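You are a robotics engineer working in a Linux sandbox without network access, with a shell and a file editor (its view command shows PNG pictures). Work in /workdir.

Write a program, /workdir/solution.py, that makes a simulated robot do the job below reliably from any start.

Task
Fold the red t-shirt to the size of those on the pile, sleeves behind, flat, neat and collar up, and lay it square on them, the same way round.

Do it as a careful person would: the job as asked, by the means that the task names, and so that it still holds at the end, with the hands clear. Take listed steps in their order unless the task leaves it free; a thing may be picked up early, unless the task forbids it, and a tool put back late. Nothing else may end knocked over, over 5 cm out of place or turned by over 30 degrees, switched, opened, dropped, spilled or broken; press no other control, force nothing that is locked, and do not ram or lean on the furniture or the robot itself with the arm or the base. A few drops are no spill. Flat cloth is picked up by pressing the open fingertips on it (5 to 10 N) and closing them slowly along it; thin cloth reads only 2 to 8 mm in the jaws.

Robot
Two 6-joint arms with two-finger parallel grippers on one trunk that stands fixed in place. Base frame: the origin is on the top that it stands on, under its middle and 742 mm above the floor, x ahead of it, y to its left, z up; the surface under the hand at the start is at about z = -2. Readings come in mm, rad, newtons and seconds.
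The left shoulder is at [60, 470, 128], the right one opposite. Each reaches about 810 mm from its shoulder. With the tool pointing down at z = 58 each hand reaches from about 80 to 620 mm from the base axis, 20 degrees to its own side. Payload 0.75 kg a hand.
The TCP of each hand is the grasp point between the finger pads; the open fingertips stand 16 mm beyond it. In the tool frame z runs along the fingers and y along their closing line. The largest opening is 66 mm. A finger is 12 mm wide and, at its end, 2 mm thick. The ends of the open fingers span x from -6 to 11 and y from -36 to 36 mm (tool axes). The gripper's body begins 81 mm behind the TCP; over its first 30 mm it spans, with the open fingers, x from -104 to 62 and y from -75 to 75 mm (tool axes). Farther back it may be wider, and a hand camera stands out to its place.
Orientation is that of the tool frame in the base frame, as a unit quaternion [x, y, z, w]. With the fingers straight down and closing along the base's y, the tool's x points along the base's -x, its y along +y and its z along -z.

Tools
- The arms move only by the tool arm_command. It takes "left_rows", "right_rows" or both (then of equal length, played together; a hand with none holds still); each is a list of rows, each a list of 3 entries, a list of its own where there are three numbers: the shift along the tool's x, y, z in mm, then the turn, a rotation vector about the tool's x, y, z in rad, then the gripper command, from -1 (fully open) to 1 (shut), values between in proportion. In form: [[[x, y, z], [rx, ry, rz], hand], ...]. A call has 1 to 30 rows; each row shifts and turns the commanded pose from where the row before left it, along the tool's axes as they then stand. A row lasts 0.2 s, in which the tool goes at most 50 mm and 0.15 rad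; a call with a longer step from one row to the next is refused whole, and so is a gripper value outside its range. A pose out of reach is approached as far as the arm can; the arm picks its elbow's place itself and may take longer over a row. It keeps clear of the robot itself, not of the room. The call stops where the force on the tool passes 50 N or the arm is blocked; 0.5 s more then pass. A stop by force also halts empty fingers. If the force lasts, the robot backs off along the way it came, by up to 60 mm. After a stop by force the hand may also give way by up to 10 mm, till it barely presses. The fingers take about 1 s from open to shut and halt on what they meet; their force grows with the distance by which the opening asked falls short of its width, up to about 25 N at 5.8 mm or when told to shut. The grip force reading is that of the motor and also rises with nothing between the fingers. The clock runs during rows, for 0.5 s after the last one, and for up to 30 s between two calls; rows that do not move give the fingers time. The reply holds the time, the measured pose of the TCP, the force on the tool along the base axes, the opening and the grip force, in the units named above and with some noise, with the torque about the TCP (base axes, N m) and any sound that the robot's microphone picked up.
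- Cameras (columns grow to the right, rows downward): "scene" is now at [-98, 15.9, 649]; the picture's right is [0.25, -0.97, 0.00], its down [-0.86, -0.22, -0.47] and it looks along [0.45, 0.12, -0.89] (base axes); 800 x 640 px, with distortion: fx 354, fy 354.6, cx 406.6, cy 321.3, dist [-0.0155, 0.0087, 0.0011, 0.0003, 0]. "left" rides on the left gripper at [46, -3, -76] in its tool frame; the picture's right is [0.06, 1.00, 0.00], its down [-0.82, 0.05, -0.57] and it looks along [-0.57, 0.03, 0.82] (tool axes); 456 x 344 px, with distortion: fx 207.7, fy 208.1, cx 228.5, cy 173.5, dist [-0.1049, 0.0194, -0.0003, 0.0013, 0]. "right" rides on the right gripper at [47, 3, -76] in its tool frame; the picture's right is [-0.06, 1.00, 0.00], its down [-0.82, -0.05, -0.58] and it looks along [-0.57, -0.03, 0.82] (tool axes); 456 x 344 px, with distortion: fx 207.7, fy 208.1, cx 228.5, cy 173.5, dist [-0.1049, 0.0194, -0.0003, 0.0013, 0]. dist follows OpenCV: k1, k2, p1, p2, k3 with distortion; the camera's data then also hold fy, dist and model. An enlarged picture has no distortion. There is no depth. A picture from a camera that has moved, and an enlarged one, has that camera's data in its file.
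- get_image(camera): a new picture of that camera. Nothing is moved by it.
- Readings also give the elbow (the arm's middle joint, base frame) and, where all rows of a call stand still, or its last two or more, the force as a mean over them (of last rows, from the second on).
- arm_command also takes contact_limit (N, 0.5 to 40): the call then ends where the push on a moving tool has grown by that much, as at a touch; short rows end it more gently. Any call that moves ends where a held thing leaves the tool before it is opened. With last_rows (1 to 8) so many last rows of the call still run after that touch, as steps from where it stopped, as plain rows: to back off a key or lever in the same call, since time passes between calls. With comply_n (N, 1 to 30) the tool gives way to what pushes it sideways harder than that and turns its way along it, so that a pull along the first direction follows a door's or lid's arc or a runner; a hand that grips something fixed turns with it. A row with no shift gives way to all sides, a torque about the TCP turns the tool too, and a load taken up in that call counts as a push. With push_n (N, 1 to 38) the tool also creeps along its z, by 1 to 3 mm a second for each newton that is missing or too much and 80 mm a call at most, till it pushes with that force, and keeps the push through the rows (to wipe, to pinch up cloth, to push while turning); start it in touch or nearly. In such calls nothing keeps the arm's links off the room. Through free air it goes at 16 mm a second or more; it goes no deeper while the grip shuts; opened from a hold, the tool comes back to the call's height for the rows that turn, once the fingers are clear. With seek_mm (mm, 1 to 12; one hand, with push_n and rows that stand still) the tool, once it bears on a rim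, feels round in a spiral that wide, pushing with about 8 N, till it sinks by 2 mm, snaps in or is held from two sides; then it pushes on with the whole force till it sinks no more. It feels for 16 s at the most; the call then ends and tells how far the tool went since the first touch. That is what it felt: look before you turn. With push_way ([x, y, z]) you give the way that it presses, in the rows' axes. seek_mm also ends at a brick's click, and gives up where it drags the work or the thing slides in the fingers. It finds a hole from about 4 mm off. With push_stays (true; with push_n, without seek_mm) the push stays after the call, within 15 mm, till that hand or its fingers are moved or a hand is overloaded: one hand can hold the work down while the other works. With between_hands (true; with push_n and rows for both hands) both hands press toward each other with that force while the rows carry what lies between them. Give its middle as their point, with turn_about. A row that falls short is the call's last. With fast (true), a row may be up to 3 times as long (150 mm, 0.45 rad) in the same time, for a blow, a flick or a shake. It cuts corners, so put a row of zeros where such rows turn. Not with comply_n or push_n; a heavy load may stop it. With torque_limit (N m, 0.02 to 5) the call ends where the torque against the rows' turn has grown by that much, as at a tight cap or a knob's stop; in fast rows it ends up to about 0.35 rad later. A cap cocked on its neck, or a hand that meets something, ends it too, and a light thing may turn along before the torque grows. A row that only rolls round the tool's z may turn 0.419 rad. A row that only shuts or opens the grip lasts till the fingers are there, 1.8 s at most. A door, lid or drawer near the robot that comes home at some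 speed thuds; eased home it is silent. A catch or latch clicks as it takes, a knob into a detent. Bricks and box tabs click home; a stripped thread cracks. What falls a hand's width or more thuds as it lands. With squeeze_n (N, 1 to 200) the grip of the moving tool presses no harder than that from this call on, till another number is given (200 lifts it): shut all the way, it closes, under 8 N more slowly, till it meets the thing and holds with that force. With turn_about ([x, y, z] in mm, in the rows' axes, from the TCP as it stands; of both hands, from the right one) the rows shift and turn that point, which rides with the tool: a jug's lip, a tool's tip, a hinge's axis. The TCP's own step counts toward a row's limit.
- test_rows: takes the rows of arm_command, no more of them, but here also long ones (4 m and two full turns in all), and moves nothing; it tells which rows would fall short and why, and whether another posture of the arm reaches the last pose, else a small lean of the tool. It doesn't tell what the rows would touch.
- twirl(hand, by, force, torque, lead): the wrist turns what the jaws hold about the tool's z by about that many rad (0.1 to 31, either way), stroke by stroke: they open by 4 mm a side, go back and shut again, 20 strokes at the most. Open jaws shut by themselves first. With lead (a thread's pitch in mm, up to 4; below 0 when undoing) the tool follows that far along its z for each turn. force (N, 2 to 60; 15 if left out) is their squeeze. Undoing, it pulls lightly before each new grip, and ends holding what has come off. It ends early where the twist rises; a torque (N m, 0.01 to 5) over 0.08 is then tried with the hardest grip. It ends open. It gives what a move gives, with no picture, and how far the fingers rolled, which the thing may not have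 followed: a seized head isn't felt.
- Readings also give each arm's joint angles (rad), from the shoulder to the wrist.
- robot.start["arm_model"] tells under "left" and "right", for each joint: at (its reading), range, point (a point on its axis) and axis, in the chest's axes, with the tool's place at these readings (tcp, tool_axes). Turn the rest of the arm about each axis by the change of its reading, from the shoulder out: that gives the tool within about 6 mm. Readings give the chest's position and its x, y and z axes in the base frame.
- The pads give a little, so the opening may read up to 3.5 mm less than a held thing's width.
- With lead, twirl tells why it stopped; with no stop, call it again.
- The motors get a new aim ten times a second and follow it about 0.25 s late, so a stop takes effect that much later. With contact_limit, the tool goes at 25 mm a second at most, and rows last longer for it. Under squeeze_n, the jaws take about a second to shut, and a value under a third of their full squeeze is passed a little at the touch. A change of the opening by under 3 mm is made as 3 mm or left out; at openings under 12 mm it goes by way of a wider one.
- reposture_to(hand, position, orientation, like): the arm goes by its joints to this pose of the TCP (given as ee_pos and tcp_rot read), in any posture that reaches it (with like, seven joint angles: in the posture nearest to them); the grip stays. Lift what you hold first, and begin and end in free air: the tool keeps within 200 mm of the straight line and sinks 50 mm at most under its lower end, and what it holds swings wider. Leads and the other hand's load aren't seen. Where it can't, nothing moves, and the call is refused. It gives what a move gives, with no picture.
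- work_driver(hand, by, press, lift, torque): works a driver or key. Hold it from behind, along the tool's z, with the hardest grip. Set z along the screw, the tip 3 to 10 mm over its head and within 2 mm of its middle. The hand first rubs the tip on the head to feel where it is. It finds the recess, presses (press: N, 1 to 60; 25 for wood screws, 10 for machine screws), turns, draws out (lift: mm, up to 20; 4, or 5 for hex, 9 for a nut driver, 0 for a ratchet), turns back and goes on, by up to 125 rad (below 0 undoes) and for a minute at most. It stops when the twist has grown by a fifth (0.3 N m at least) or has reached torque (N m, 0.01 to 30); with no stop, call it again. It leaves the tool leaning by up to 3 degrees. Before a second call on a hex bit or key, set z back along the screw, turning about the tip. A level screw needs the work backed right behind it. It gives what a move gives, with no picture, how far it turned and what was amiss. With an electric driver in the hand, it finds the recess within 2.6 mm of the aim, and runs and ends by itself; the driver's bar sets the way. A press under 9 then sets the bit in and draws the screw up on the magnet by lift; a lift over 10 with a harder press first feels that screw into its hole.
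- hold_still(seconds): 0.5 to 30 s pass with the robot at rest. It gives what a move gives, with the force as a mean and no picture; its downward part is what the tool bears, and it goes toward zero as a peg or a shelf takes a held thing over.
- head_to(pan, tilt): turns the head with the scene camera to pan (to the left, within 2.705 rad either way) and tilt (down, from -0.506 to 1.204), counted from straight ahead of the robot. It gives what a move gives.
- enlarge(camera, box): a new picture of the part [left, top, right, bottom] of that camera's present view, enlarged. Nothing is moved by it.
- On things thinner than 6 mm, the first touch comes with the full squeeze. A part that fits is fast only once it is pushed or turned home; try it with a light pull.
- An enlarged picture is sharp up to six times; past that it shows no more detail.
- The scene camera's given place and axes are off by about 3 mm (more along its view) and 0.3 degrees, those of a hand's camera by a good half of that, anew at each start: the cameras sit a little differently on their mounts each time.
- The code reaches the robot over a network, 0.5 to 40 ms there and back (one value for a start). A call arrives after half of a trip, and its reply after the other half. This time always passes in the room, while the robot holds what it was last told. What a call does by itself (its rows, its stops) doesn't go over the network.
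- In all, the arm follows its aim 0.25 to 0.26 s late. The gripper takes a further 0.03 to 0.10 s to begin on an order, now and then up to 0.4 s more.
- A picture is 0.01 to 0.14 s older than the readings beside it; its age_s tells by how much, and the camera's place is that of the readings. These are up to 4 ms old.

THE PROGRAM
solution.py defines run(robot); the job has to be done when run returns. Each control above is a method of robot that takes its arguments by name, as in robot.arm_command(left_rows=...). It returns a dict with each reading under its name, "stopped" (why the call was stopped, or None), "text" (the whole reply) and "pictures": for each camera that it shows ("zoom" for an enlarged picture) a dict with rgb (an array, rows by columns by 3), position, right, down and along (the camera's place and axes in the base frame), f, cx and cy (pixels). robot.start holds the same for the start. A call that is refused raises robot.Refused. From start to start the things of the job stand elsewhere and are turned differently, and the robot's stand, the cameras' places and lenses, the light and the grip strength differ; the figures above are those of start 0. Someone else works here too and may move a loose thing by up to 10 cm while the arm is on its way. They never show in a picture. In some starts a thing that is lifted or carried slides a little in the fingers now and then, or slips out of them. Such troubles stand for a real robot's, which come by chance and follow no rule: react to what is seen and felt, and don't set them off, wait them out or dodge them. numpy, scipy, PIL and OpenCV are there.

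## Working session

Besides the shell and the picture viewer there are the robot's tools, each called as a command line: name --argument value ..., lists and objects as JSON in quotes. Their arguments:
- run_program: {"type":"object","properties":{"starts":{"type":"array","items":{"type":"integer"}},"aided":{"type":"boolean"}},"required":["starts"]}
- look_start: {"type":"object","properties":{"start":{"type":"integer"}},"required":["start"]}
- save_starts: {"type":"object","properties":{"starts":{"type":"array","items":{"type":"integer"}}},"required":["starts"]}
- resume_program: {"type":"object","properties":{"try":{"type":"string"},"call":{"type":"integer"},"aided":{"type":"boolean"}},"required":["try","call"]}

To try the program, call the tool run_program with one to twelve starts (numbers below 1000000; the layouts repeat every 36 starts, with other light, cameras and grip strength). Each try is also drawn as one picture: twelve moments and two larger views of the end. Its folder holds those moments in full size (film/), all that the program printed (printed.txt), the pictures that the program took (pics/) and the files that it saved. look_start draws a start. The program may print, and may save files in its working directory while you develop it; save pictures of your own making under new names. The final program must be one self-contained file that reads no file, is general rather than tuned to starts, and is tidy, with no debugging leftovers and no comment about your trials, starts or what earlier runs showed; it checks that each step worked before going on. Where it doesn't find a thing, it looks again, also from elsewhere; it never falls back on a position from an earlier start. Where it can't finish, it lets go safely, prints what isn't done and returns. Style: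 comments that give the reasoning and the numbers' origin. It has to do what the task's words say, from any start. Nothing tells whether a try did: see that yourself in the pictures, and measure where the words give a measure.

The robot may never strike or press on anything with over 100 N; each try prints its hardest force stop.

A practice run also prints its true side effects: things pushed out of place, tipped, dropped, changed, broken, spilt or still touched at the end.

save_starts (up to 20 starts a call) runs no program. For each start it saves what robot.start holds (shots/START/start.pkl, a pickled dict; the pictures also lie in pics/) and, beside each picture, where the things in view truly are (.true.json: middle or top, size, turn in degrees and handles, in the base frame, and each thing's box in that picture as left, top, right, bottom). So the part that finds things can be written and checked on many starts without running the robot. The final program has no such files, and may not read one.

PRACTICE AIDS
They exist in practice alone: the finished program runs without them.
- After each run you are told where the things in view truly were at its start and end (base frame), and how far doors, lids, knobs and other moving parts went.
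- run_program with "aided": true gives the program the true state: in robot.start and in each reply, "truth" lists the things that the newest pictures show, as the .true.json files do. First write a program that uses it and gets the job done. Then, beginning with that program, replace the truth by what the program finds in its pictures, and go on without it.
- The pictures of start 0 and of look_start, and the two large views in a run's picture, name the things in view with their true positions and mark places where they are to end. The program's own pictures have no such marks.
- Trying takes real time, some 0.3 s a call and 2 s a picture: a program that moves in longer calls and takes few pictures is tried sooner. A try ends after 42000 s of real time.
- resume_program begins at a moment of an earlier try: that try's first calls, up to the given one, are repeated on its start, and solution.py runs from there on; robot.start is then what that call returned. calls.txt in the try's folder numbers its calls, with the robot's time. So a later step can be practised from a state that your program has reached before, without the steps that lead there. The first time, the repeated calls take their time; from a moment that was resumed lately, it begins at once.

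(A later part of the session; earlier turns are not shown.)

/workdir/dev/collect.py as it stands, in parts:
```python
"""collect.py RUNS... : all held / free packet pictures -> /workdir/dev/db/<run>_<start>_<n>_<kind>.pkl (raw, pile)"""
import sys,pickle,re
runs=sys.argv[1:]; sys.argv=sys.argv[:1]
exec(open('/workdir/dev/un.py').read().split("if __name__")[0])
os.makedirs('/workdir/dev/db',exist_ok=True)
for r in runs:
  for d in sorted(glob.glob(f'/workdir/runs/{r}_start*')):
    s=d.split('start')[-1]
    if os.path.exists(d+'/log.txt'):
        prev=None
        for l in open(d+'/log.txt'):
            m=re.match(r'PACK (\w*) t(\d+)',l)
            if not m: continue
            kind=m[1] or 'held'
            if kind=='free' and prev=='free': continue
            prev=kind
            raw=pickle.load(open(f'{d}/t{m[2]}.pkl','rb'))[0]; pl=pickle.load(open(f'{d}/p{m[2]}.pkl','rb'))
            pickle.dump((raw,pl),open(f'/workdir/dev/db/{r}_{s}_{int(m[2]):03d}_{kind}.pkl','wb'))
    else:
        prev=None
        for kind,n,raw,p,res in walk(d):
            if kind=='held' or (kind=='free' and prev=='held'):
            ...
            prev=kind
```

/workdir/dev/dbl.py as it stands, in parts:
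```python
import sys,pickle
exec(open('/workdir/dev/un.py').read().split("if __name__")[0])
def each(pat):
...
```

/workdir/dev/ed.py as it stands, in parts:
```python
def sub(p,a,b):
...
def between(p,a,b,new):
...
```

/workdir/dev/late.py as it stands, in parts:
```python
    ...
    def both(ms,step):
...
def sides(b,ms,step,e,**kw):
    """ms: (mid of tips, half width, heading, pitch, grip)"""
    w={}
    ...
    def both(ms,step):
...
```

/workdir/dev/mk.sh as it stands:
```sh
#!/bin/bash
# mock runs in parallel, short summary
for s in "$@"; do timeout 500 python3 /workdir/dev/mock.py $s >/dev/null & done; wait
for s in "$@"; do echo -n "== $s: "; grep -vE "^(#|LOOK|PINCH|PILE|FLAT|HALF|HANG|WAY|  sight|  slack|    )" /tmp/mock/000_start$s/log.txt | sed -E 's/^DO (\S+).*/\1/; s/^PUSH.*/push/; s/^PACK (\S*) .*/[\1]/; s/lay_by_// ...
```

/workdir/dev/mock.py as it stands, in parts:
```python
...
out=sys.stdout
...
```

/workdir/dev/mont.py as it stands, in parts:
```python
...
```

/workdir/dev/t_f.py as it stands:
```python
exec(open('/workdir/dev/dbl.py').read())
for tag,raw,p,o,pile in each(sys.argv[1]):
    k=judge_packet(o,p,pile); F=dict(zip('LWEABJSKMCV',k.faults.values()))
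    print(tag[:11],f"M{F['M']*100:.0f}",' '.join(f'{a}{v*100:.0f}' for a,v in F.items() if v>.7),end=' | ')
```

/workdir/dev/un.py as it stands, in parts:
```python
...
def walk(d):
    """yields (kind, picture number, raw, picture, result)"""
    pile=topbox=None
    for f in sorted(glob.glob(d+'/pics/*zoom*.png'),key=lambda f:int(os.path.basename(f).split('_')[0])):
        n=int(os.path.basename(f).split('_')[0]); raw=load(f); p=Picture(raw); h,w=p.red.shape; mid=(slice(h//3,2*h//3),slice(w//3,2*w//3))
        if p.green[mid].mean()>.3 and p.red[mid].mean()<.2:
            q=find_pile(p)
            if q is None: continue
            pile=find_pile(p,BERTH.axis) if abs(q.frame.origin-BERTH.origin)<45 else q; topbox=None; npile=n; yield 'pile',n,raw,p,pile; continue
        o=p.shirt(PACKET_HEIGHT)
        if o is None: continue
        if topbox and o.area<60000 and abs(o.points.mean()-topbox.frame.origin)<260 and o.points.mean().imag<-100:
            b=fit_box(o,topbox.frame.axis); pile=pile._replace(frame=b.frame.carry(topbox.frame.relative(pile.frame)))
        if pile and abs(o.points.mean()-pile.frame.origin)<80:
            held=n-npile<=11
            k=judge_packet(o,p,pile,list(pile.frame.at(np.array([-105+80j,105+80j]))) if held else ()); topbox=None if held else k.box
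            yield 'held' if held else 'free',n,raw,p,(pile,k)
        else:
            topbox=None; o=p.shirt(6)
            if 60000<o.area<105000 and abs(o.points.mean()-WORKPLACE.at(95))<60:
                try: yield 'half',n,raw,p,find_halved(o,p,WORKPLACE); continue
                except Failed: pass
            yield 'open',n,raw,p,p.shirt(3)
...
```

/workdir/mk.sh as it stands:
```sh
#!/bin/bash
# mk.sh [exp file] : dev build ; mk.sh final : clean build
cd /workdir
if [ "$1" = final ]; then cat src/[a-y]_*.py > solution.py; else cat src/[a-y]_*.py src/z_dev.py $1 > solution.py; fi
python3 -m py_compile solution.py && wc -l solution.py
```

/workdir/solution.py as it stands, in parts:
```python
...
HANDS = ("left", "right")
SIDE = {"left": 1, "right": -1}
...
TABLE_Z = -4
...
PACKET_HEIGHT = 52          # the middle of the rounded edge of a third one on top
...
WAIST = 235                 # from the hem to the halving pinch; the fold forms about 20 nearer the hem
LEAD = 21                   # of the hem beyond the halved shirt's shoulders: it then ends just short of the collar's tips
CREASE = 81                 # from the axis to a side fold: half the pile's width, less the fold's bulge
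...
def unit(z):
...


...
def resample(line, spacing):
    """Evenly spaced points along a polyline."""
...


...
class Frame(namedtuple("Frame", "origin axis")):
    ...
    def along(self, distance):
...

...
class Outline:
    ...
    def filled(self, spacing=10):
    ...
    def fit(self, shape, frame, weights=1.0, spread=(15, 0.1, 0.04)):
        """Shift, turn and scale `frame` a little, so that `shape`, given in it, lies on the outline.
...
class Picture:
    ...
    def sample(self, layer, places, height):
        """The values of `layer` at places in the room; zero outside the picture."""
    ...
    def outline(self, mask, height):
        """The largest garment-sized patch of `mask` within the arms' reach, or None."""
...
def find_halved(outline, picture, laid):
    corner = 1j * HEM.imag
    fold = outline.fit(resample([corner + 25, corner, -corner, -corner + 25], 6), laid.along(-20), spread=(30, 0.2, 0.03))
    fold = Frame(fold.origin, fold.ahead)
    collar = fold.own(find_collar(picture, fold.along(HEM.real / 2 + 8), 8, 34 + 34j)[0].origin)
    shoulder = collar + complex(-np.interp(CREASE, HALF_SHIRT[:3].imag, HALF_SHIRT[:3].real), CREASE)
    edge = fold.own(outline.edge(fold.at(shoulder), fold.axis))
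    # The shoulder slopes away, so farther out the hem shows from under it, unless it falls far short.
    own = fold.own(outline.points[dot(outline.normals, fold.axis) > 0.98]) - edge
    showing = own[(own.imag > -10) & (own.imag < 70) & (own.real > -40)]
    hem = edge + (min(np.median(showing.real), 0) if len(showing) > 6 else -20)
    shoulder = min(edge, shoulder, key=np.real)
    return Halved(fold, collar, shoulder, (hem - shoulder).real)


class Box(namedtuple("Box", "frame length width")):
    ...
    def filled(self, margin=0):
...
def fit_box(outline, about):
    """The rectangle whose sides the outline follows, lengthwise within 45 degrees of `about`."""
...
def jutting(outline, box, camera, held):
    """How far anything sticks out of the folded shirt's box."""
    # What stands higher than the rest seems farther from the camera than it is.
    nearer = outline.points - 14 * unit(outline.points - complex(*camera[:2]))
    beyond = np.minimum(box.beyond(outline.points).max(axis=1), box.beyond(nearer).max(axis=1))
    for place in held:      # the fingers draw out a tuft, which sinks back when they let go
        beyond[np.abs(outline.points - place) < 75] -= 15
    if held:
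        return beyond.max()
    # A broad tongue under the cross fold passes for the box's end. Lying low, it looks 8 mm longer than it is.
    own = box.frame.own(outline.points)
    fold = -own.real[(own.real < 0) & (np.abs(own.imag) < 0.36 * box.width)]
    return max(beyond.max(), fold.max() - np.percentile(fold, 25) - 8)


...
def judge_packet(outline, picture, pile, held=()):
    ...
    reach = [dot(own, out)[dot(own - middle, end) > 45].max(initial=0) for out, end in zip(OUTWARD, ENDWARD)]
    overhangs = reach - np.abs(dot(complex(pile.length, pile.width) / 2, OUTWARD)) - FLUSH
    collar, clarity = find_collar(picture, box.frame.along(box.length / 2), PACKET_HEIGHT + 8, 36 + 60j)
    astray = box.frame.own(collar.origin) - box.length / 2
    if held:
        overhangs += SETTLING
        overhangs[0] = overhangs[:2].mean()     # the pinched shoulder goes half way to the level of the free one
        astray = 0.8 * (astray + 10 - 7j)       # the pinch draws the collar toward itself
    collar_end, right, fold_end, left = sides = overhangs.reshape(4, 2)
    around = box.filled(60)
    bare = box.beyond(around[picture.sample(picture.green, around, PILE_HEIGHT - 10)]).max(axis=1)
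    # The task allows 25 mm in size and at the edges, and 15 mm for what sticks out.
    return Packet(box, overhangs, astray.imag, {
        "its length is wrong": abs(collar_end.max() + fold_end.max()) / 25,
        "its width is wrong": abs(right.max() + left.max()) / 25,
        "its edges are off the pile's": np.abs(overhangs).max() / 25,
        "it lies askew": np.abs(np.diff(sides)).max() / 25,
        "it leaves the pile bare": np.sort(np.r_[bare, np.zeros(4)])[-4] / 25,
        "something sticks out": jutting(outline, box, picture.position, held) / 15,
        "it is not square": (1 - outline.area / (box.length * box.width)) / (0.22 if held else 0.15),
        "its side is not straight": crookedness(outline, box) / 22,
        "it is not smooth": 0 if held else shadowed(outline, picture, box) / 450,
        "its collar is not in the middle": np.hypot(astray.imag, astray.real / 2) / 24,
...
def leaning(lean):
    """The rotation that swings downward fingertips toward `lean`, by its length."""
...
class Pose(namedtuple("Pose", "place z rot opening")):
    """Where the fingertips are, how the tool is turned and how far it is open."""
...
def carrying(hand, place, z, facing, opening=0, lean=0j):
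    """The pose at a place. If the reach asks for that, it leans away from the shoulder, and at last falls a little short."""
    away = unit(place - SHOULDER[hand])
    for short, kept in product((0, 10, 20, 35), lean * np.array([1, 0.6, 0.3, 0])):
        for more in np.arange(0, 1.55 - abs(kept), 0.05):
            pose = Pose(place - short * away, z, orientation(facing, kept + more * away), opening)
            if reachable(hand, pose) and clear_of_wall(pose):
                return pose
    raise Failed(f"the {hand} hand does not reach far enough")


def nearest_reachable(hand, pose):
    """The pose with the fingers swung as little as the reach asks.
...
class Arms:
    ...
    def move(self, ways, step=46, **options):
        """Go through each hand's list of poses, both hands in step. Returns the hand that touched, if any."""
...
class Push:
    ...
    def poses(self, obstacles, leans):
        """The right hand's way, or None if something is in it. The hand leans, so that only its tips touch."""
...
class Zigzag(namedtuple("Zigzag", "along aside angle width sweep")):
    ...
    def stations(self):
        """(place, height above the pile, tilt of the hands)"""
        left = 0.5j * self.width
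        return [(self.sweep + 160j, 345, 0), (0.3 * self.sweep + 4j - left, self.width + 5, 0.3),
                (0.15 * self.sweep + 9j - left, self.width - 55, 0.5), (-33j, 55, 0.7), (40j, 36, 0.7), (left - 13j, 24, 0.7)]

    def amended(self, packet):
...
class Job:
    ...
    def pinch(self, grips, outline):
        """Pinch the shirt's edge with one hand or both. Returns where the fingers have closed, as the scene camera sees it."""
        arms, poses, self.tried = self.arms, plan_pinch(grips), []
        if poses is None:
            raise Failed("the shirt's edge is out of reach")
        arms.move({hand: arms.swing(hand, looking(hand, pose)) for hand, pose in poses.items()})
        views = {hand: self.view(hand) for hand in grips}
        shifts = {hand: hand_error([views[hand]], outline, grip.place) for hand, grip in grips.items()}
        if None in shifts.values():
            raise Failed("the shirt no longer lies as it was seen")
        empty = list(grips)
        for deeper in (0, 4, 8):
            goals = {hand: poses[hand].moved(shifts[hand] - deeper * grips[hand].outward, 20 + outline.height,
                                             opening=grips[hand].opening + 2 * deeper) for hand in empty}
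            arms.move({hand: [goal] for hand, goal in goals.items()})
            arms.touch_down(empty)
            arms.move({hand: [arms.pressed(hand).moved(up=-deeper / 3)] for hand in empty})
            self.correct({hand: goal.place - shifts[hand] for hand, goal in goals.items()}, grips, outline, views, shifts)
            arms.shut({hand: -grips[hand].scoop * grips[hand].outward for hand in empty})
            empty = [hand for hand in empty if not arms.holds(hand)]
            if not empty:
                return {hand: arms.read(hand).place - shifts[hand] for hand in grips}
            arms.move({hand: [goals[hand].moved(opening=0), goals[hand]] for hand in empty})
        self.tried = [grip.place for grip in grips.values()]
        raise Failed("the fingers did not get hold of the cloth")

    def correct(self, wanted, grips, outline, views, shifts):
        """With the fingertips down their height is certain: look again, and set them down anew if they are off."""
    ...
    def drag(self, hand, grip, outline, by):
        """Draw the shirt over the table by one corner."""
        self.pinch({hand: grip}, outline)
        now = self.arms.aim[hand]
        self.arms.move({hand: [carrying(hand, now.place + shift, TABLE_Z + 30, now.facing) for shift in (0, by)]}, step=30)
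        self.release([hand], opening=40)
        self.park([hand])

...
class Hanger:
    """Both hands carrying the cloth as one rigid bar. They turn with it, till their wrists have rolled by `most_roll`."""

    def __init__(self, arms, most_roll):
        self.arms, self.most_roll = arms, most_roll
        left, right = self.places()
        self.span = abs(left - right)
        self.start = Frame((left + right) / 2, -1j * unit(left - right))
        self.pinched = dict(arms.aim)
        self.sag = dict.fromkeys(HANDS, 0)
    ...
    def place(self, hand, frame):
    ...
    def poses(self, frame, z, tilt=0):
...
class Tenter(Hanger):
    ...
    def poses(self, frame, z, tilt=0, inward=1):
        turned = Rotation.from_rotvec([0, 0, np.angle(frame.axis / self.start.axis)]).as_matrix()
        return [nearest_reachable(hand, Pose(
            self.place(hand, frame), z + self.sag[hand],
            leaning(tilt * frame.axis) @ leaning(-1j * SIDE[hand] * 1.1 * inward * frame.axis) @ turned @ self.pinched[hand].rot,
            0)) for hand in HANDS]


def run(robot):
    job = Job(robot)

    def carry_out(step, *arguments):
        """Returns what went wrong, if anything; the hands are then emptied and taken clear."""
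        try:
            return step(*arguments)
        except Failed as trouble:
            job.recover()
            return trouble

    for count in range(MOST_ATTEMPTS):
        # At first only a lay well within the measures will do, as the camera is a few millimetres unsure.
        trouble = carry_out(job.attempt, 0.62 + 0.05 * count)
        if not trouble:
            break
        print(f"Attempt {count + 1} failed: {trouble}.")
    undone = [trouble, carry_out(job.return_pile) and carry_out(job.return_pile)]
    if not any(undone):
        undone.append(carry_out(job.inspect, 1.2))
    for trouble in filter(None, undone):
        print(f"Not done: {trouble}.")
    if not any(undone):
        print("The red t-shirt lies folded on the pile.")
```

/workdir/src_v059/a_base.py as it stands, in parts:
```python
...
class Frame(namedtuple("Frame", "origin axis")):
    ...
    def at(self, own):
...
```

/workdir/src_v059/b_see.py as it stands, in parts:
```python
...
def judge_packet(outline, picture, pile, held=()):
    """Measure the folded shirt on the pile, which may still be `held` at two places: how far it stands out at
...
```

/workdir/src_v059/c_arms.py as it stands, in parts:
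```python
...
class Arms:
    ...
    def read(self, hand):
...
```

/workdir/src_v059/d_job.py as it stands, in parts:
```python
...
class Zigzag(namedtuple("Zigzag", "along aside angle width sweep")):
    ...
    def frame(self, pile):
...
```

View /workdir/v/m.png

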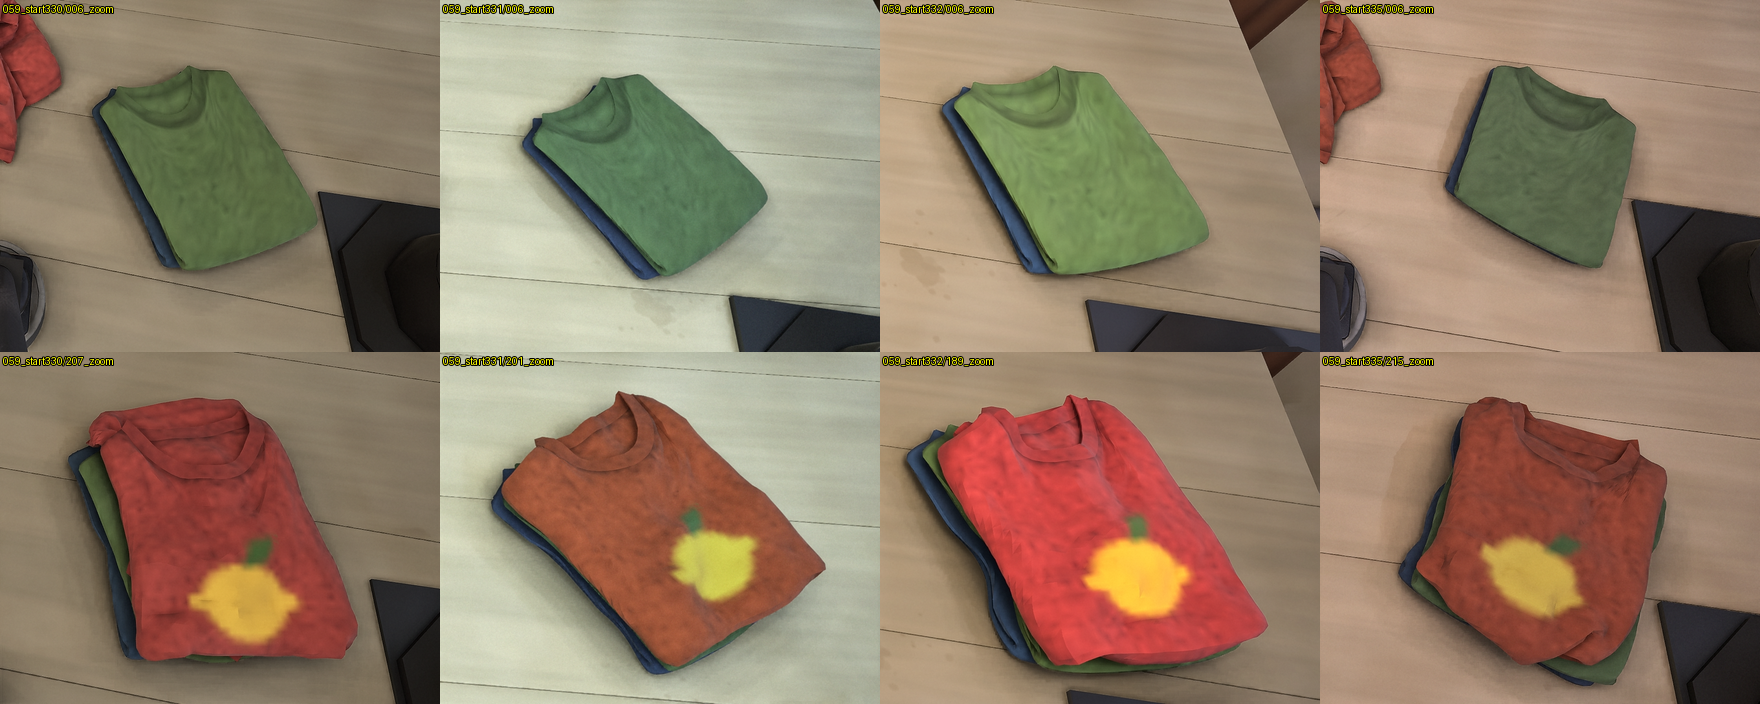

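View /workdir/runs/059_start335/film.png

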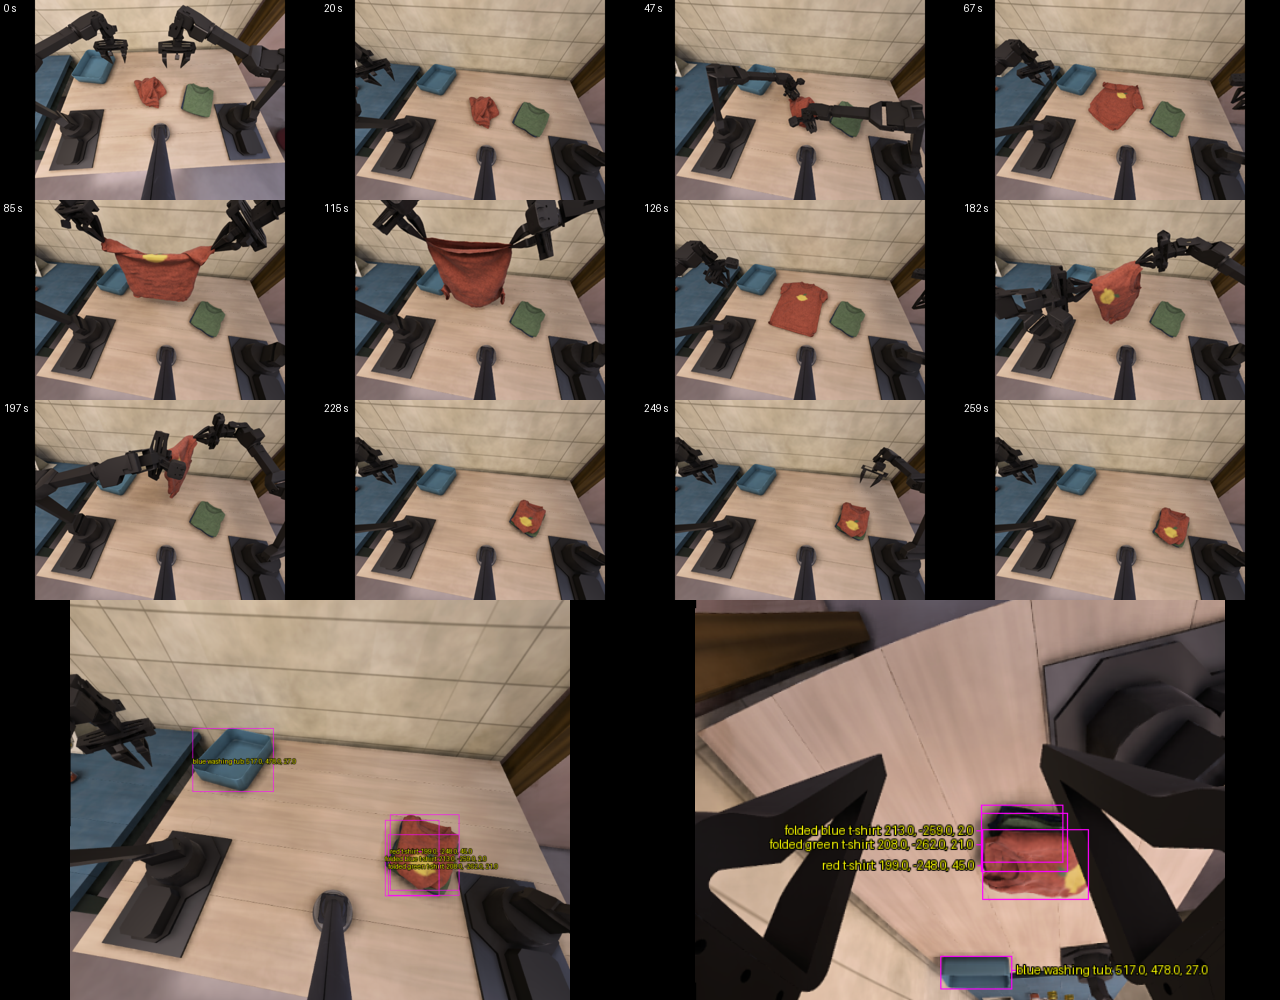

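```bash
cd /workdir && python3 dev/collect.py 059; cat > dev/t_s.py <<'E'
exec(open('/workdir/dev/dbl.py').read())
R={}
for tag,raw,p,o,pile in each(sys.argv[1]):
    held=list(pile.frame.at(np.array([-105+80j,105+80j]))) if 'held' in tag else ()
    k=judge_packet(o,p,pile,held); F=dict(zip('LWEABJSKMCV',k.faults.values())); w=max(F,key=F.get); s=k.overhangs.reshape(4,2)
    mn=s.min(axis=1); me=s.mean(axis=1)
    R.setdefault(tag[4:7],[]).append(f"{tag[-4].upper()}:{w}{F[w]*100:.0f}"+(f"[{mn[0]+mn[2]:.0f},{mn[1]+mn[3]:.0f}|{k.box.length-pile.length:.0f},{k.box.width-pile.width:.0f}]" if F[w]<.9 else ''))
for s,v in R.items(): print(s,*v)
E
python3 dev/t_s.py '058*' > /tmp/a & python3 dev/t_s.py '059*' > /tmp/b; wait; cat /tmp/a /tmp/b; cat dev/t_final.py | head -30
```

```text
316 H:J167 H:J103 H:J101 H:J121 H:J113 H:J120 H:J110 H:K62[-7,-11|2,-6] F:J54[-14,-1|-6,6]
317 H:L63[10,-12|9,-6] H:L62[6,-15|13,-12] F:L73[12,-14|14,-6]
318 H:E60[-1,-14|6,-5] F:E68[-0,-6|7,5]
319 H:E88[-5,-21|3,-11] H:S69[-5,-11|9,-4] H:S72[-5,-8|7,-2] H:S67[-2,-3|6,1] F:M227
320 H:J74[-11,6|-15,9] H:E50[-12,-4|-17,-1] F:E41[-5,-2|-1,7]
321 H:E140 H:L51[2,-5|4,-2] F:J44[1,-3|4,4]
322 H:J158 H:J148 H:K93 H:J88[-19,-6|-5,-6] H:J132 H:J216 H:V205 H:E243 H:A124 H:L132 H:L129 H:A115 H:A125 H:L88[-0,-23|15,1] F:C121
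323 H:E83[-18,8|-21,21] H:E89[-27,-21|-16,-8] H:C70[-14,-15|-8,-6] H:V55[-13,-15|-13,-10] F:C56[-13,-14|0,-1]
324 H:A92 H:A105 H:A84[-12,-7|-1,4] H:A82[-22,-8|-4,-2] H:A101 H:A57[-8,-10|-0,1] F:A95 H:J114 H:K98 F:K107
325 H:L103 H:L94 H:L123 H:L118 H:L119 H:L107 H:L105 H:E88[7,-9|7,-6] H:L75[6,-15|6,-11] H:S68[10,-13|9,-9] F:L71[11,-14|17,-4]
326 H:L181 H:J135 H:L123 H:L159 H:L146 H:L180 H:L148 H:B120 H:K210 H:J204 H:J107 H:L156 H:L137 H:J285 H:E111 H:L74[2,-12|9,-8] F:C54[4,-13|15,-4]
347 H:K115 H:K80[-4,-1|-3,4] F:K73[-11,-1|-3,8]
327 H:E41[-1,-6|1,-1] F:E53[-14,-6|-7,3]
328 H:J87[-6,-6|-11,-2] H:J127 H:J118 H:J130 H:J150 H:J94 H:J71[-12,-11|-17,-4] F:S36[-5,-11|2,2]
329 H:J64[-5,-1|-8,4] H:J91 H:J53[-3,-14|-6,-11] F:L44[-3,-7|5,-1]
330 H:B80[-8,-26|-12,-18] H:S62[-9,-14|3,-21] F:A49[-11,-22|6,-13]
331 H:E84[-4,-10|10,-6] H:C61[1,-5|8,-1] F:C52[-5,-2|7,4]
332 H:J122 H:V94 H:V70[-18,-10|-15,-4] F:S42[-3,-8|5,2]
333 H:J117 H:A47[-4,-16|-9,-6] F:E42[-8,-11|1,2]
334 H:E84[-15,10|-1,20] H:B40[-8,-7|-8,0] F:V56[-10,-7|-0,6]
335 H:B80[-6,-8|-7,-4] H:J63[-1,-16|-12,-14] F:J72[-15,-22|5,-11]
336 H:J101 H:J64[-8,-9|-8,-5] F:E45[-3,-5|4,0]
337 H:W134 H:A63[0,-9|-8,4] F:A65[-11,-6|-8,11]
338 H:E100 H:J72[4,-12|-7,-4] H:L62[11,-4|5,3] F:L57[9,3|9,12]
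import glob, pickle, sys, re
exec(''.join(open(f).read() for f in sorted(glob.glob('src/[a-y]_*.py'))))
np.set_printoptions(precision=0,suppress=True,linewidth=200)
rows=[];dl=[]
for d in sorted(sum((glob.glob(f'runs/{r}_start*') for r in sys.argv[1].split(',')),[])):
    L=open(d+'/log.txt').read(); P=re.findall(r'PACK (\S*) t(\d+)',L)
    for (t0,n0),(t1,n1) in zip(P,P[1:]):
        if t0=='' and t1=='free':
            out=[]
            for n,held in((n0,[1e3]),(n1,())):
                raw,t,T=pickle.load(open(f'{d}/t{n}.pkl','rb')); q=pickle.load(open(f'{d}/p{n}.pkl','rb')); pile=Box(Frame(*q[:2]),*q[2:]); p=Picture(raw); o=p.shirt(PACKET_HEIGHT)
                k=judge_packet(o,p,pile,held); F=k.box.frame; pl=o.filled(3); lem=pl[p.sample(p.yellow,pl,PACKET_HEIGHT+8)]
                mid=(k.overhangs[7]-k.overhangs[2])/2
                out.append(np.r_[k.overhangs,k.aside,pile.frame.own(complex(*t['neck'][:2])).imag-mid,F.own(lem.mean()).imag])
            print(d[5:].replace('start',''),out[1].round().astype(int),(out[1]-out[0]).round().astype(int)); rows.append(out[1]); dl.append(out[1]-out[0])
print('8 gauges, aside, true neck, lemon\nfree',np.mean(rows,0),np.std(rows,0)); print('delta',np.mean(dl,0),np.std(dl,0))
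```

```bash
cd /workdir && python3 - <<'E'
exec(open('dev/ed.py').read())
sub(B,'''    collar_end, right, fold_end, left = sides = overhangs.reshape(4, 2)
''','''    sides = np.sort(overhangs.reshape(4, 2))
    off_size = np.abs(sides[:2] + sides[2:]).max(axis=1)        # opposite sides, where nearest and where farthest
''')
sub(B,"abs(collar_end.max() + fold_end.max()) / 25","off_size[0] / 25")
sub(B,"abs(right.max() + left.max()) / 25","off_size[1] / 25")
sub(B,"it looks 8 mm longer than it is","it looks 5 mm longer than it is")
sub(B,"np.percentile(fold, 25) - 8)","np.percentile(fold, 25) - 5)")
sub(B,'''    # The task allows 25 mm in size and at the edges, and 15 mm for what sticks out.
''','''    # The task allows 25 mm in size and at the edges, and 15 mm for what sticks out. The other limits lie well beyond
    # what a neat shirt shows: its corners leave 6% of its box empty, and its collar casts 50 square mm of deep shadow.
''')
sub(A,"# of the hem beyond the halved shirt's shoulders: it then ends just short of the collar's tips","# of the hem beyond the halved shirt's shoulders: just short of the collar's tips")
sub(B,'''    fold = outline.fit(resample([corner + 25, corner, -corner, -corner + 25], 6), laid.along(-20), spread=(30, 0.2, 0.03))
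''','''    shape = resample([corner + 25, corner, -corner, -corner + 25], 6)
    fold = outline.fit(shape, laid.along(-20), spread=(30, 0.2, 0.03))
''')
sub(C,"The pose at a place. If the reach asks for that, it leans away from the shoulder, and at last falls a little short.","The pose at a place. If the reach asks for that, it leans away from the shoulder, or even falls a bit short.")
sub(J,'''(0.15 * self.sweep + 9j - left, self.width - 55, 0.5), (-33j, 55, 0.7), (40j, 36, 0.7), (left - 13j, 24, 0.7)]''','''(0.15 * self.sweep + 9j - left, self.width - 55, 0.5),
                (-33j, 55, 0.7), (40j, 36, 0.7), (left - 13j, 24, 0.7)]''')
sub(J,"Pinch the shirt's edge with one hand or both. Returns where the fingers have closed, as the scene camera sees it.","Pinch the shirt's edge with one hand or both. Returns where they have closed, as the scene camera sees it.")
sub(J,'''            self.correct({hand: goal.place - shifts[hand] for hand, goal in goals.items()}, grips, outline, views, shifts)
''','''            wanted = {hand: goal.place - shifts[hand] for hand, goal in goals.items()}
            self.correct(wanted, grips, outline, views, shifts)
''')
sub(J,'''        self.arms.move({hand: [carrying(hand, now.place + shift, TABLE_Z + 30, now.facing) for shift in (0, by)]}, step=30)
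''','''        way = [carrying(hand, now.place + shift, TABLE_Z + 30, now.facing) for shift in (0, by)]
        self.arms.move({hand: way}, step=30)
''')
sub(J,"Both hands carrying the cloth as one rigid bar. They turn with it, till their wrists have rolled by `most_roll`.","Both hands carrying the cloth as one rigid bar. They turn with it, up to a wrist's roll of `most_roll`.")
between(J,'''        return [nearest_reachable(hand, Pose(
''','''

def run(robot)''','''        poses = []
        for hand in HANDS:
            leaned = leaning(tilt * frame.axis) @ leaning(-1j * SIDE[hand] * 1.1 * inward * frame.axis)
            rot = leaned @ turned @ self.pinched[hand].rot
            poses.append(nearest_reachable(hand, Pose(self.place(hand, frame), z + self.sag[hand], rot, 0)))
        return poses
''')
E
cat dev/ed.py; ./mk.sh final; awk 'length>120{print FNR": "length": "$0}' solution.py; diff sol_059.py solution.py | tail -32; python3 dev/t_f.py '059*free'; echo; ./mk.sh "exp/common.py"; timeout 500 bash dev/mk.sh 201 203 | tail -12; ./mk.sh final
```

```text
def sub(p,a,b):
    s=open(p).read(); assert s.count(a)==1,(p,a,s.count(a)); open(p,'w').write(s.replace(a,b))
def between(p,a,b,new):
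    s=open(p).read(); i=s.index(a); j=s.index(b,i) if b else len(s); open(p,'w').write(s[:i]+new+s[j:])
A,B,C,J,Z=['/workdir/src/'+f for f in ('a_base.py','b_see.py','c_arms.py','d_job.py','z_dev.py')]
1596 solution.py
>                 (0.15 * self.sweep + 9j - left, self.width - 55, 0.5),
>                 (-33j, 55, 0.7), (40j, 36, 0.7), (left - 13j, 24, 0.7)]
1093c1097
<         """Pinch the shirt's edge with one hand or both. Returns where the fingers have closed, as the scene camera sees it."""
---
>         """Pinch the shirt's edge with one hand or both. Returns where they have closed, as the scene camera sees it."""
1109c1113,1114
<             self.correct({hand: goal.place - shifts[hand] for hand, goal in goals.items()}, grips, outline, views, shifts)
---
>             wanted = {hand: goal.place - shifts[hand] for hand, goal in goals.items()}
>             self.correct(wanted, grips, outline, views, shifts)
1246c1251,1252
<         self.arms.move({hand: [carrying(hand, now.place + shift, TABLE_Z + 30, now.facing) for shift in (0, by)]}, step=30)
---
>         way = [carrying(hand, now.place + shift, TABLE_Z + 30, now.facing) for shift in (0, by)]
>         self.arms.move({hand: way}, step=30)
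1501c1507
<     """Both hands carrying the cloth as one rigid bar. They turn with it, till their wrists have rolled by `most_roll`."""
---
>     """Both hands carrying the cloth as one rigid bar. They turn with it, up to a wrist's roll of `most_roll`."""
1559,1562c1565,1570
<         return [nearest_reachable(hand, Pose(
<             self.place(hand, frame), z + self.sag[hand],
<             leaning(tilt * frame.axis) @ leaning(-1j * SIDE[hand] * 1.1 * inward * frame.axis) @ turned @ self.pinched[hand].rot,
<             0)) for hand in HANDS]
---
>         poses = []
>         for hand in HANDS:
>             leaned = leaning(tilt * frame.axis) @ leaning(-1j * SIDE[hand] * 1.1 * inward * frame.axis)
>             rot = leaned @ turned @ self.pinched[hand].rot
>             poses.append(nearest_reachable(hand, Pose(self.place(hand, frame), z + self.sag[hand], rot, 0)))
>         return poses
059_327_182 M3  | 059_328_267 M3  | 059_329_207 M9  | 059_330_193 M16 W86 | 059_331_179 M21  | 059_332_175 M10  | 059_333_175 M14  | 059_334_189 M8  | 059_335_193 M21 W87 J92 | 059_336_209 M1  | 059_337_178 M4  | 059_338_176 M17  | 
1756 solution.py
== 201: push corners hem halve [] MOCK no room left [214. -97.  54.] MOCK no room left [214. -97.  77.] MOCK no room left [214. -97. 101.] pat [free] return_pile push [free] The red t-shirt lies folded on the pile. 
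== 203: push corners hem halve [] MOCK no room left [ 214. -126.   54.] MOCK no room left [ 214. -126.   70.] MOCK no room left [ 214. -126.   85.] MOCK no room left [ 214. -126.  101.] pat [free] return_pile push [free] The red t-shirt lies folded on the pile. 
1596 solution.py
```

```bash
cd /workdir && grep -c "DEV ONLY" solution.py; sed -n 1556,1576p solution.py; cp solution.py sol_060.py; rm -rf src_v060; cp -r src src_v060; python3 - <<'E'
exec(open('dev/ed.py').read())
sub('/workdir/dev/un.py',"b=fit_box(o,topbox.frame.axis); pile=","pl=o.filled(4); lem=pl[p.sample(p.yellow,pl,PACKET_HEIGHT)]; b=fit_box(o,unit(pl.mean()-lem.mean()) if len(lem) else topbox.frame.axis); pile=")
E
```

```text
0

class Tenter(Hanger):
    """Both hands holding the ends of a crease taut.

    A pinch from above turns the cloth's edge up. So the hands lean toward each other, which unbends it.
    """

    def poses(self, frame, z, tilt=0, inward=1):
        turned = Rotation.from_rotvec([0, 0, np.angle(frame.axis / self.start.axis)]).as_matrix()
        poses = []
        for hand in HANDS:
            leaned = leaning(tilt * frame.axis) @ leaning(-1j * SIDE[hand] * 1.1 * inward * frame.axis)
            rot = leaned @ turned @ self.pinched[hand].rot
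            poses.append(nearest_reachable(hand, Pose(self.place(hand, frame), z + self.sag[hand], rot, 0)))
        return poses


def run(robot):
    job = Job(robot)

    def carry_out(step, *arguments):
```

run_program --starts '[339,340,341,342,343,344,345,346,348,349,350,351]'

```text
start 339: the program ran to its end; ended at 2529 s after 1928 calls; force stops 0; side effects: none; picture: runs/060_start339/film.png
truly, at the start (base frame, mm): red t-shirt middle [221.0, 42.0, 25.0], its own corners (two of the hem, then the upper outer ends) [[234.0, 56.0, 0.0], [168.0, 45.0, 1.0], [126.0, 37.0, 5.0], [314.0, 77.0, 0.0]], the middle of its top edge [114.0, 82.0, 1.0], 24% lying open; blue washing tub middle [458.0, 554.0, 34.0], turned -8.0 degrees; folded green t-shirt middle [213.0, -263.0, 29.0]; folded blue t-shirt middle [219.0, -258.0, 9.0]
truly, at the end (base frame, mm): red t-shirt middle [339.0, 135.0, 7.0], its own corners (two of the hem, then the upper outer ends) [[530.0, -18.0, 9.0], [297.0, 79.0, 11.0], [145.0, 120.0, 0.0], [519.0, 292.0, 1.0]], the middle of its top edge [266.0, 295.0, 2.0], 70% lying open; blue washing tub middle [458.0, 554.0, 34.0], turned -8.0 degrees; folded green t-shirt middle [230.0, -274.0, 29.0]; folded blue t-shirt middle [236.0, -271.0, 9.0]
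Attempt 1 failed: the shirt would not lie flat.
Trying again: the cloth slipped out of the fingers.
Attempt 2 failed: the shirt would not lie flat.
Attempt 3 failed: the shirt would not lie flat.
Attempt 4 failed: the shirt would not lie flat.
Attempt 5 failed: the shirt would not lie flat.
Attempt 6 failed: the shirt would not lie flat.
Attempt 7 failed: the shirt would not lie flat.
Not done: the shirt would not lie flat.

start 340: the program ran to its end; ended at 959 s after 766 calls; force stops 0; side effects: none; picture: runs/060_start340/film.png
truly, at the start (base frame, mm): red t-shirt middle [125.0, 138.0, 16.0], its own corners (two of the hem, then the upper outer ends) [[137.0, 153.0, -8.0], [72.0, 139.0, -8.0], [31.0, 129.0, -4.0], [216.0, 178.0, -8.0]], the middle of its top edge [16.0, 174.0, -8.0], 24% lying open; folded green t-shirt middle [272.0, -209.0, 20.0]; folded blue t-shirt middle [272.0, -201.0, 1.0]; blue washing tub middle [411.0, 602.0, 26.0], turned -5.0 degrees
truly, at the end (base frame, mm): red t-shirt middle [275.0, -219.0, 38.0], its own corners (two of the hem, then the upper outer ends) [[344.0, -161.0, 33.0], [359.0, -161.0, 29.0], [274.0, -155.0, 25.0], [285.0, -191.0, 37.0]], the middle of its top edge [345.0, -160.0, 38.0], 25% lying open; blue washing tub middle [411.0, 602.0, 26.0], turned -5.0 degrees; folded green t-shirt middle [278.0, -215.0, 16.0]
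Attempt 1 failed: the shirt would not lie neatly: something sticks out.
Attempt 2 failed: the shirt is on the pile, but its width is wrong.
Attempt 3 failed: the pile is nowhere to be seen.
The red t-shirt lies folded on the pile.

start 341: the program ran to its end; ended at 271 s after 220 calls; force stops 0; side effects: none; picture: runs/060_start341/film.png
truly, at the start (base frame, mm): red t-shirt middle [357.0, 84.0, 24.0], its own corners (two of the hem, then the upper outer ends) [[354.0, 103.0, -1.0], [320.0, 46.0, -1.0], [298.0, 9.0, 3.0], [390.0, 178.0, -1.0]], the middle of its top edge [256.0, 29.0, -1.0], 24% lying open; folded green t-shirt middle [344.0, -420.0, 28.0]; folded blue t-shirt middle [351.0, -414.0, 8.0]; blue washing tub middle [569.0, 512.0, 33.0], turned -6.0 degrees
truly, at the end (base frame, mm): red t-shirt middle [332.0, -405.0, 47.0], its own corners (two of the hem, then the upper outer ends) [[451.0, -397.0, 40.0], [434.0, -457.0, 40.0], [362.0, -364.0, 34.0], [386.0, -380.0, 49.0]], the middle of its top edge [428.0, -421.0, 55.0], 27% lying open; folded green t-shirt middle [341.0, -412.0, 25.0]; folded blue t-shirt middle [347.0, -408.0, 7.0]; blue washing tub middle [569.0, 512.0, 33.0], turned -6.0 degrees
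The red t-shirt lies folded on the pile.

start 342: the program ran to its end; ended at 264 s after 209 calls; force stops 0; side effects: none; picture: runs/060_start342/film.png
truly, at the start (base frame, mm): red t-shirt middle [209.0, 167.0, 19.0], its own corners (two of the hem, then the upper outer ends) [[218.0, 184.0, -6.0], [157.0, 157.0, -6.0], [118.0, 140.0, -2.0], [290.0, 223.0, -6.0]], the middle of its top edge [95.0, 180.0, -5.0], 23% lying open; blue washing tub middle [428.0, 585.0, 28.0], turned -7.0 degrees; folded green t-shirt middle [96.0, -234.0, 23.0]; folded blue t-shirt middle [104.0, -231.0, 3.0]
truly, at the end (base frame, mm): red t-shirt middle [108.0, -223.0, 41.0], its own corners (two of the hem, then the upper outer ends) [[215.0, -237.0, 34.0], [200.0, -296.0, 30.0], [136.0, -182.0, 28.0], [146.0, -261.0, 47.0]], the middle of its top edge [197.0, -260.0, 38.0], 25% lying open; blue washing tub middle [428.0, 585.0, 28.0], turned -7.0 degrees
The red t-shirt lies folded on the pile.

start 343: the program ran to its end; ended at 222 s after 170 calls; force stops 0; side effects: none; picture: runs/060_start343/film.png
truly, at the start (base frame, mm): red t-shirt middle [195.0, 25.0, 21.0], its own corners (two of the hem, then the upper outer ends) [[197.0, 44.0, -3.0], [148.0, -1.0, -3.0], [117.0, -30.0, 1.0], [254.0, 105.0, -3.0]], the middle of its top edge [82.0, 2.0, -3.0], 24% lying open; folded green t-shirt middle [223.0, -266.0, 25.0]; folded blue t-shirt middle [231.0, -263.0, 6.0]; blue washing tub middle [461.0, 475.0, 31.0], turned -7.0 degrees
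truly, at the end (base frame, mm): red t-shirt middle [231.0, -268.0, 44.0], its own corners (two of the hem, then the upper outer ends) [[340.0, -299.0, 37.0], [302.0, -379.0, 40.0], [275.0, -253.0, 32.0], [239.0, -298.0, 40.0]], the middle of its top edge [315.0, -321.0, 44.0], 28% lying open; blue washing tub middle [461.0, 475.0, 31.0], turned -7.0 degrees; folded green t-shirt middle [235.0, -275.0, 23.0]; folded blue t-shirt middle [243.0, -274.0, 5.0]
The red t-shirt lies folded on the pile.

start 344: the program ran to its end; ended at 363 s after 263 calls; force stops 0; side effects: none; picture: runs/060_start344/film.png
truly, at the start (base frame, mm): red t-shirt middle [213.0, -23.0, 20.0], its own corners (two of the hem, then the upper outer ends) [[227.0, -10.0, -5.0], [160.0, -13.0, -4.0], [118.0, -16.0, 0.0], [309.0, 1.0, -5.0]], the middle of its top edge [111.0, 30.0, -4.0], 24% lying open; folded green t-shirt middle [326.0, -415.0, 24.0]; folded blue t-shirt middle [334.0, -414.0, 4.0]; blue washing tub middle [516.0, 401.0, 29.0], turned -14.0 degrees
truly, at the end (base frame, mm): red t-shirt middle [309.0, -389.0, 46.0], its own corners (two of the hem, then the upper outer ends) [[405.0, -438.0, 36.0], [390.0, -458.0, 36.0], [345.0, -345.0, 35.0], [300.0, -414.0, 48.0]], the middle of its top edge [386.0, -454.0, 50.0], 26% lying open; folded green t-shirt middle [318.0, -396.0, 22.0]; folded blue t-shirt middle [325.0, -395.0, 4.0]; blue washing tub middle [516.0, 401.0, 29.0], turned -14.0 degrees
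Attempt 1 failed: the cloth slipped out of the fingers.
The red t-shirt lies folded on the pile.

start 345: the program ran to its end; ended at 211 s after 160 calls; force stops 0; side effects: none; picture: runs/060_start345/film.png
truly, at the start (base frame, mm): red t-shirt middle [410.0, 114.0, 21.0], its own corners (two of the hem, then the upper outer ends) [[419.0, 130.0, -3.0], [358.0, 105.0, -3.0], [319.0, 88.0, 1.0], [493.0, 169.0, -3.0]], the middle of its top edge [297.0, 129.0, -3.0], 24% lying open; folded green t-shirt middle [252.0, -213.0, 25.0]; folded blue t-shirt middle [259.0, -209.0, 6.0]; blue washing tub middle [572.0, 639.0, 31.0], turned -4.0 degrees
truly, at the end (base frame, mm): red t-shirt middle [242.0, -203.0, 46.0], its own corners (two of the hem, then the upper outer ends) [[355.0, -196.0, 41.0], [337.0, -250.0, 37.0], [270.0, -162.0, 31.0], [289.0, -207.0, 51.0]], the middle of its top edge [334.0, -223.0, 42.0], 26% lying open; blue washing tub middle [572.0, 639.0, 31.0], turned -4.0 degrees; folded green t-shirt middle [243.0, -210.0, 24.0]
The red t-shirt lies folded on the pile.

start 346: the program ran to its end; ended at 1029 s after 821 calls; force stops 5, the hardest at 91 N; side effects: yd wash tub was pushed out of place; picture: runs/060_start346/film.png
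truly, at the start (base frame, mm): red t-shirt middle [191.0, 75.0, 18.0], its own corners (two of the hem, then the upper outer ends) [[192.0, 94.0, -7.0], [146.0, 46.0, -7.0], [118.0, 15.0, -3.0], [244.0, 158.0, -7.0]], the middle of its top edge [81.0, 44.0, -7.0], 24% lying open; folded green t-shirt middle [264.0, -243.0, 22.0]; folded blue t-shirt middle [267.0, -235.0, 2.0]; blue washing tub middle [522.0, 472.0, 27.0], turned -16.0 degrees
truly, at the end (base frame, mm): red t-shirt middle [255.0, -239.0, 39.0], its own corners (two of the hem, then the upper outer ends) [[333.0, -183.0, 30.0], [334.0, -206.0, 27.0], [244.0, -181.0, 27.0], [296.0, -200.0, 43.0]], the middle of its top edge [347.0, -196.0, 35.0], 25% lying open; blue washing tub middle [549.0, 396.0, 27.0], turned 11.0 degrees; folded green t-shirt middle [261.0, -240.0, 18.0]; folded blue t-shirt middle [264.0, -235.0, 1.0]
Attempt 1 failed: the shirt is on the pile, but something sticks out.
Trying again: a move was stopped in row 3 (left hand): the force on the tool passed its limit at 50 N.
Trying again: the fingers did not find the table.
Trying again: a move was stopped in row 3 (left hand): the force on the tool passed its limit at 91 N.
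Trying again: the fingers did not get hold of the cloth.
Trying again: a move was stopped in row 19 (left hand): the force on the tool passed its limit at 80 N.
Trying again: a move was stopped in row 1 (left hand): the force on the tool passed its limit at 66 N.
Trying again: a move was stopped in row 17 (left hand): the force on the tool passed its limit at 67 N.
Attempt 2 failed: the shirt would not lie flat.
Attempt 3 failed: the shirt would not lie flat.
The red t-shirt lies folded on the pile.

start 348: the program ran to its end; ended at 491 s after 395 calls; force stops 0; side effects: none; picture: runs/060_start348/film.png
truly, at the start (base frame, mm): red t-shirt middle [449.0, 64.0, 24.0], its own corners (two of the hem, then the upper outer ends) [[455.0, 82.0, 0.0], [399.0, 45.0, 0.0], [365.0, 21.0, 4.0], [519.0, 134.0, 0.0]], the middle of its top edge [335.0, 57.0, 0.0], 24% lying open; folded green t-shirt middle [392.0, -374.0, 29.0]; folded blue t-shirt middle [400.0, -372.0, 9.0]
truly, at the end (base frame, mm): red t-shirt middle [376.0, -363.0, 50.0], its own corners (two of the hem, then the upper outer ends) [[480.0, -398.0, 40.0], [448.0, -449.0, 40.0], [413.0, -330.0, 38.0], [390.0, -418.0, 48.0]], the middle of its top edge [458.0, -421.0, 47.0], 26% lying open; folded green t-shirt middle [387.0, -366.0, 27.0]; folded blue t-shirt middle [394.0, -363.0, 8.0]
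Attempt 1 failed: the shirt would not lie neatly: its length is wrong.
The red t-shirt lies folded on the pile.

start 349: the program ran to its end; ended at 322 s after 250 calls; force stops 0; side effects: none; picture: runs/060_start349/film.png
truly, at the start (base frame, mm): red t-shirt middle [220.0, 123.0, 16.0], its own corners (two of the hem, then the upper outer ends) [[219.0, 141.0, -9.0], [179.0, 88.0, -8.0], [155.0, 54.0, -4.0], [263.0, 212.0, -9.0]], the middle of its top edge [114.0, 78.0, -8.0], 24% lying open; folded green t-shirt middle [282.0, -297.0, 20.0]; folded blue t-shirt middle [289.0, -293.0, 0.0]; blue washing tub middle [452.0, 538.0, 25.0], turned -11.0 degrees
truly, at the end (base frame, mm): red t-shirt middle [268.0, -288.0, 40.0], its own corners (two of the hem, then the upper outer ends) [[378.0, -274.0, 38.0], [369.0, -309.0, 32.0], [307.0, -233.0, 28.0], [289.0, -318.0, 44.0]], the middle of its top edge [365.0, -309.0, 44.0], 25% lying open; blue washing tub middle [452.0, 538.0, 25.0], turned -11.0 degrees; folded green t-shirt middle [275.0, -290.0, 18.0]; folded blue t-shirt middle [282.0, -288.0, -1.0]
Attempt 1 failed: a move was stopped in row 4 (left hand): the held thing left the tool; the commanded pose is now the measured one.
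The red t-shirt lies folded on the pile.

start 350: the program ran to its end; ended at 224 s after 170 calls; force stops 0; side effects: none; picture: runs/060_start350/film.png
truly, at the start (base frame, mm): red t-shirt middle [293.0, 5.0, 17.0], its own corners (two of the hem, then the upper outer ends) [[302.0, 21.0, -7.0], [240.0, -3.0, -7.0], [201.0, -19.0, -3.0], [376.0, 58.0, -8.0]], the middle of its top edge [179.0, 23.0, -7.0], 24% lying open; folded green t-shirt middle [321.0, -345.0, 21.0]; folded blue t-shirt middle [329.0, -342.0, 1.0]
truly, at the end (base frame, mm): red t-shirt middle [315.0, -346.0, 42.0], its own corners (two of the hem, then the upper outer ends) [[402.0, -373.0, 35.0], [401.0, -376.0, 34.0], [352.0, -312.0, 31.0], [339.0, -397.0, 46.0]], the middle of its top edge [420.0, -388.0, 45.0], 26% lying open; folded green t-shirt middle [316.0, -344.0, 19.0]; folded blue t-shirt middle [322.0, -342.0, 1.0]; blue washing tub middle [627.0, 474.0, 26.0], turned -13.0 degrees
The red t-shirt lies folded on the pile.

start 351: the program ran to its end; ended at 225 s after 173 calls; force stops 0; side effects: none; picture: runs/060_start351/film.png
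truly, at the start (base frame, mm): red t-shirt middle [286.0, -16.0, 25.0], its own corners (two of the hem, then the upper outer ends) [[291.0, 2.0, 1.0], [237.0, -38.0, 1.0], [204.0, -63.0, 5.0], [353.0, 57.0, 1.0]], the middle of its top edge [172.0, -28.0, 1.0], 24% lying open; folded green t-shirt middle [363.0, -328.0, 30.0]; folded blue t-shirt middle [371.0, -326.0, 10.0]
truly, at the end (base frame, mm): red t-shirt middle [359.0, -302.0, 50.0], its own corners (two of the hem, then the upper outer ends) [[466.0, -320.0, 47.0], [430.0, -362.0, 42.0], [397.0, -267.0, 37.0], [397.0, -329.0, 57.0]], the middle of its top edge [446.0, -364.0, 45.0], 27% lying open; folded green t-shirt middle [363.0, -307.0, 28.0]; blue washing tub middle [558.0, 472.0, 35.0], turned -11.0 degrees; folded blue t-shirt middle [370.0, -304.0, 9.0]
The red t-shirt lies folded on the pile.
```

```bash
cd /workdir; (python3 dev/un.py runs/060_start339 > /tmp/un060a.txt & python3 dev/un.py runs/060_start3[45]* > /tmp/un060.txt; wait); ls /tmp/un/339_* | wc -l; python3 dev/mont.py 10 190 $(ls /tmp/un/339_*open.png | head -70)
```

```text
93
70
```

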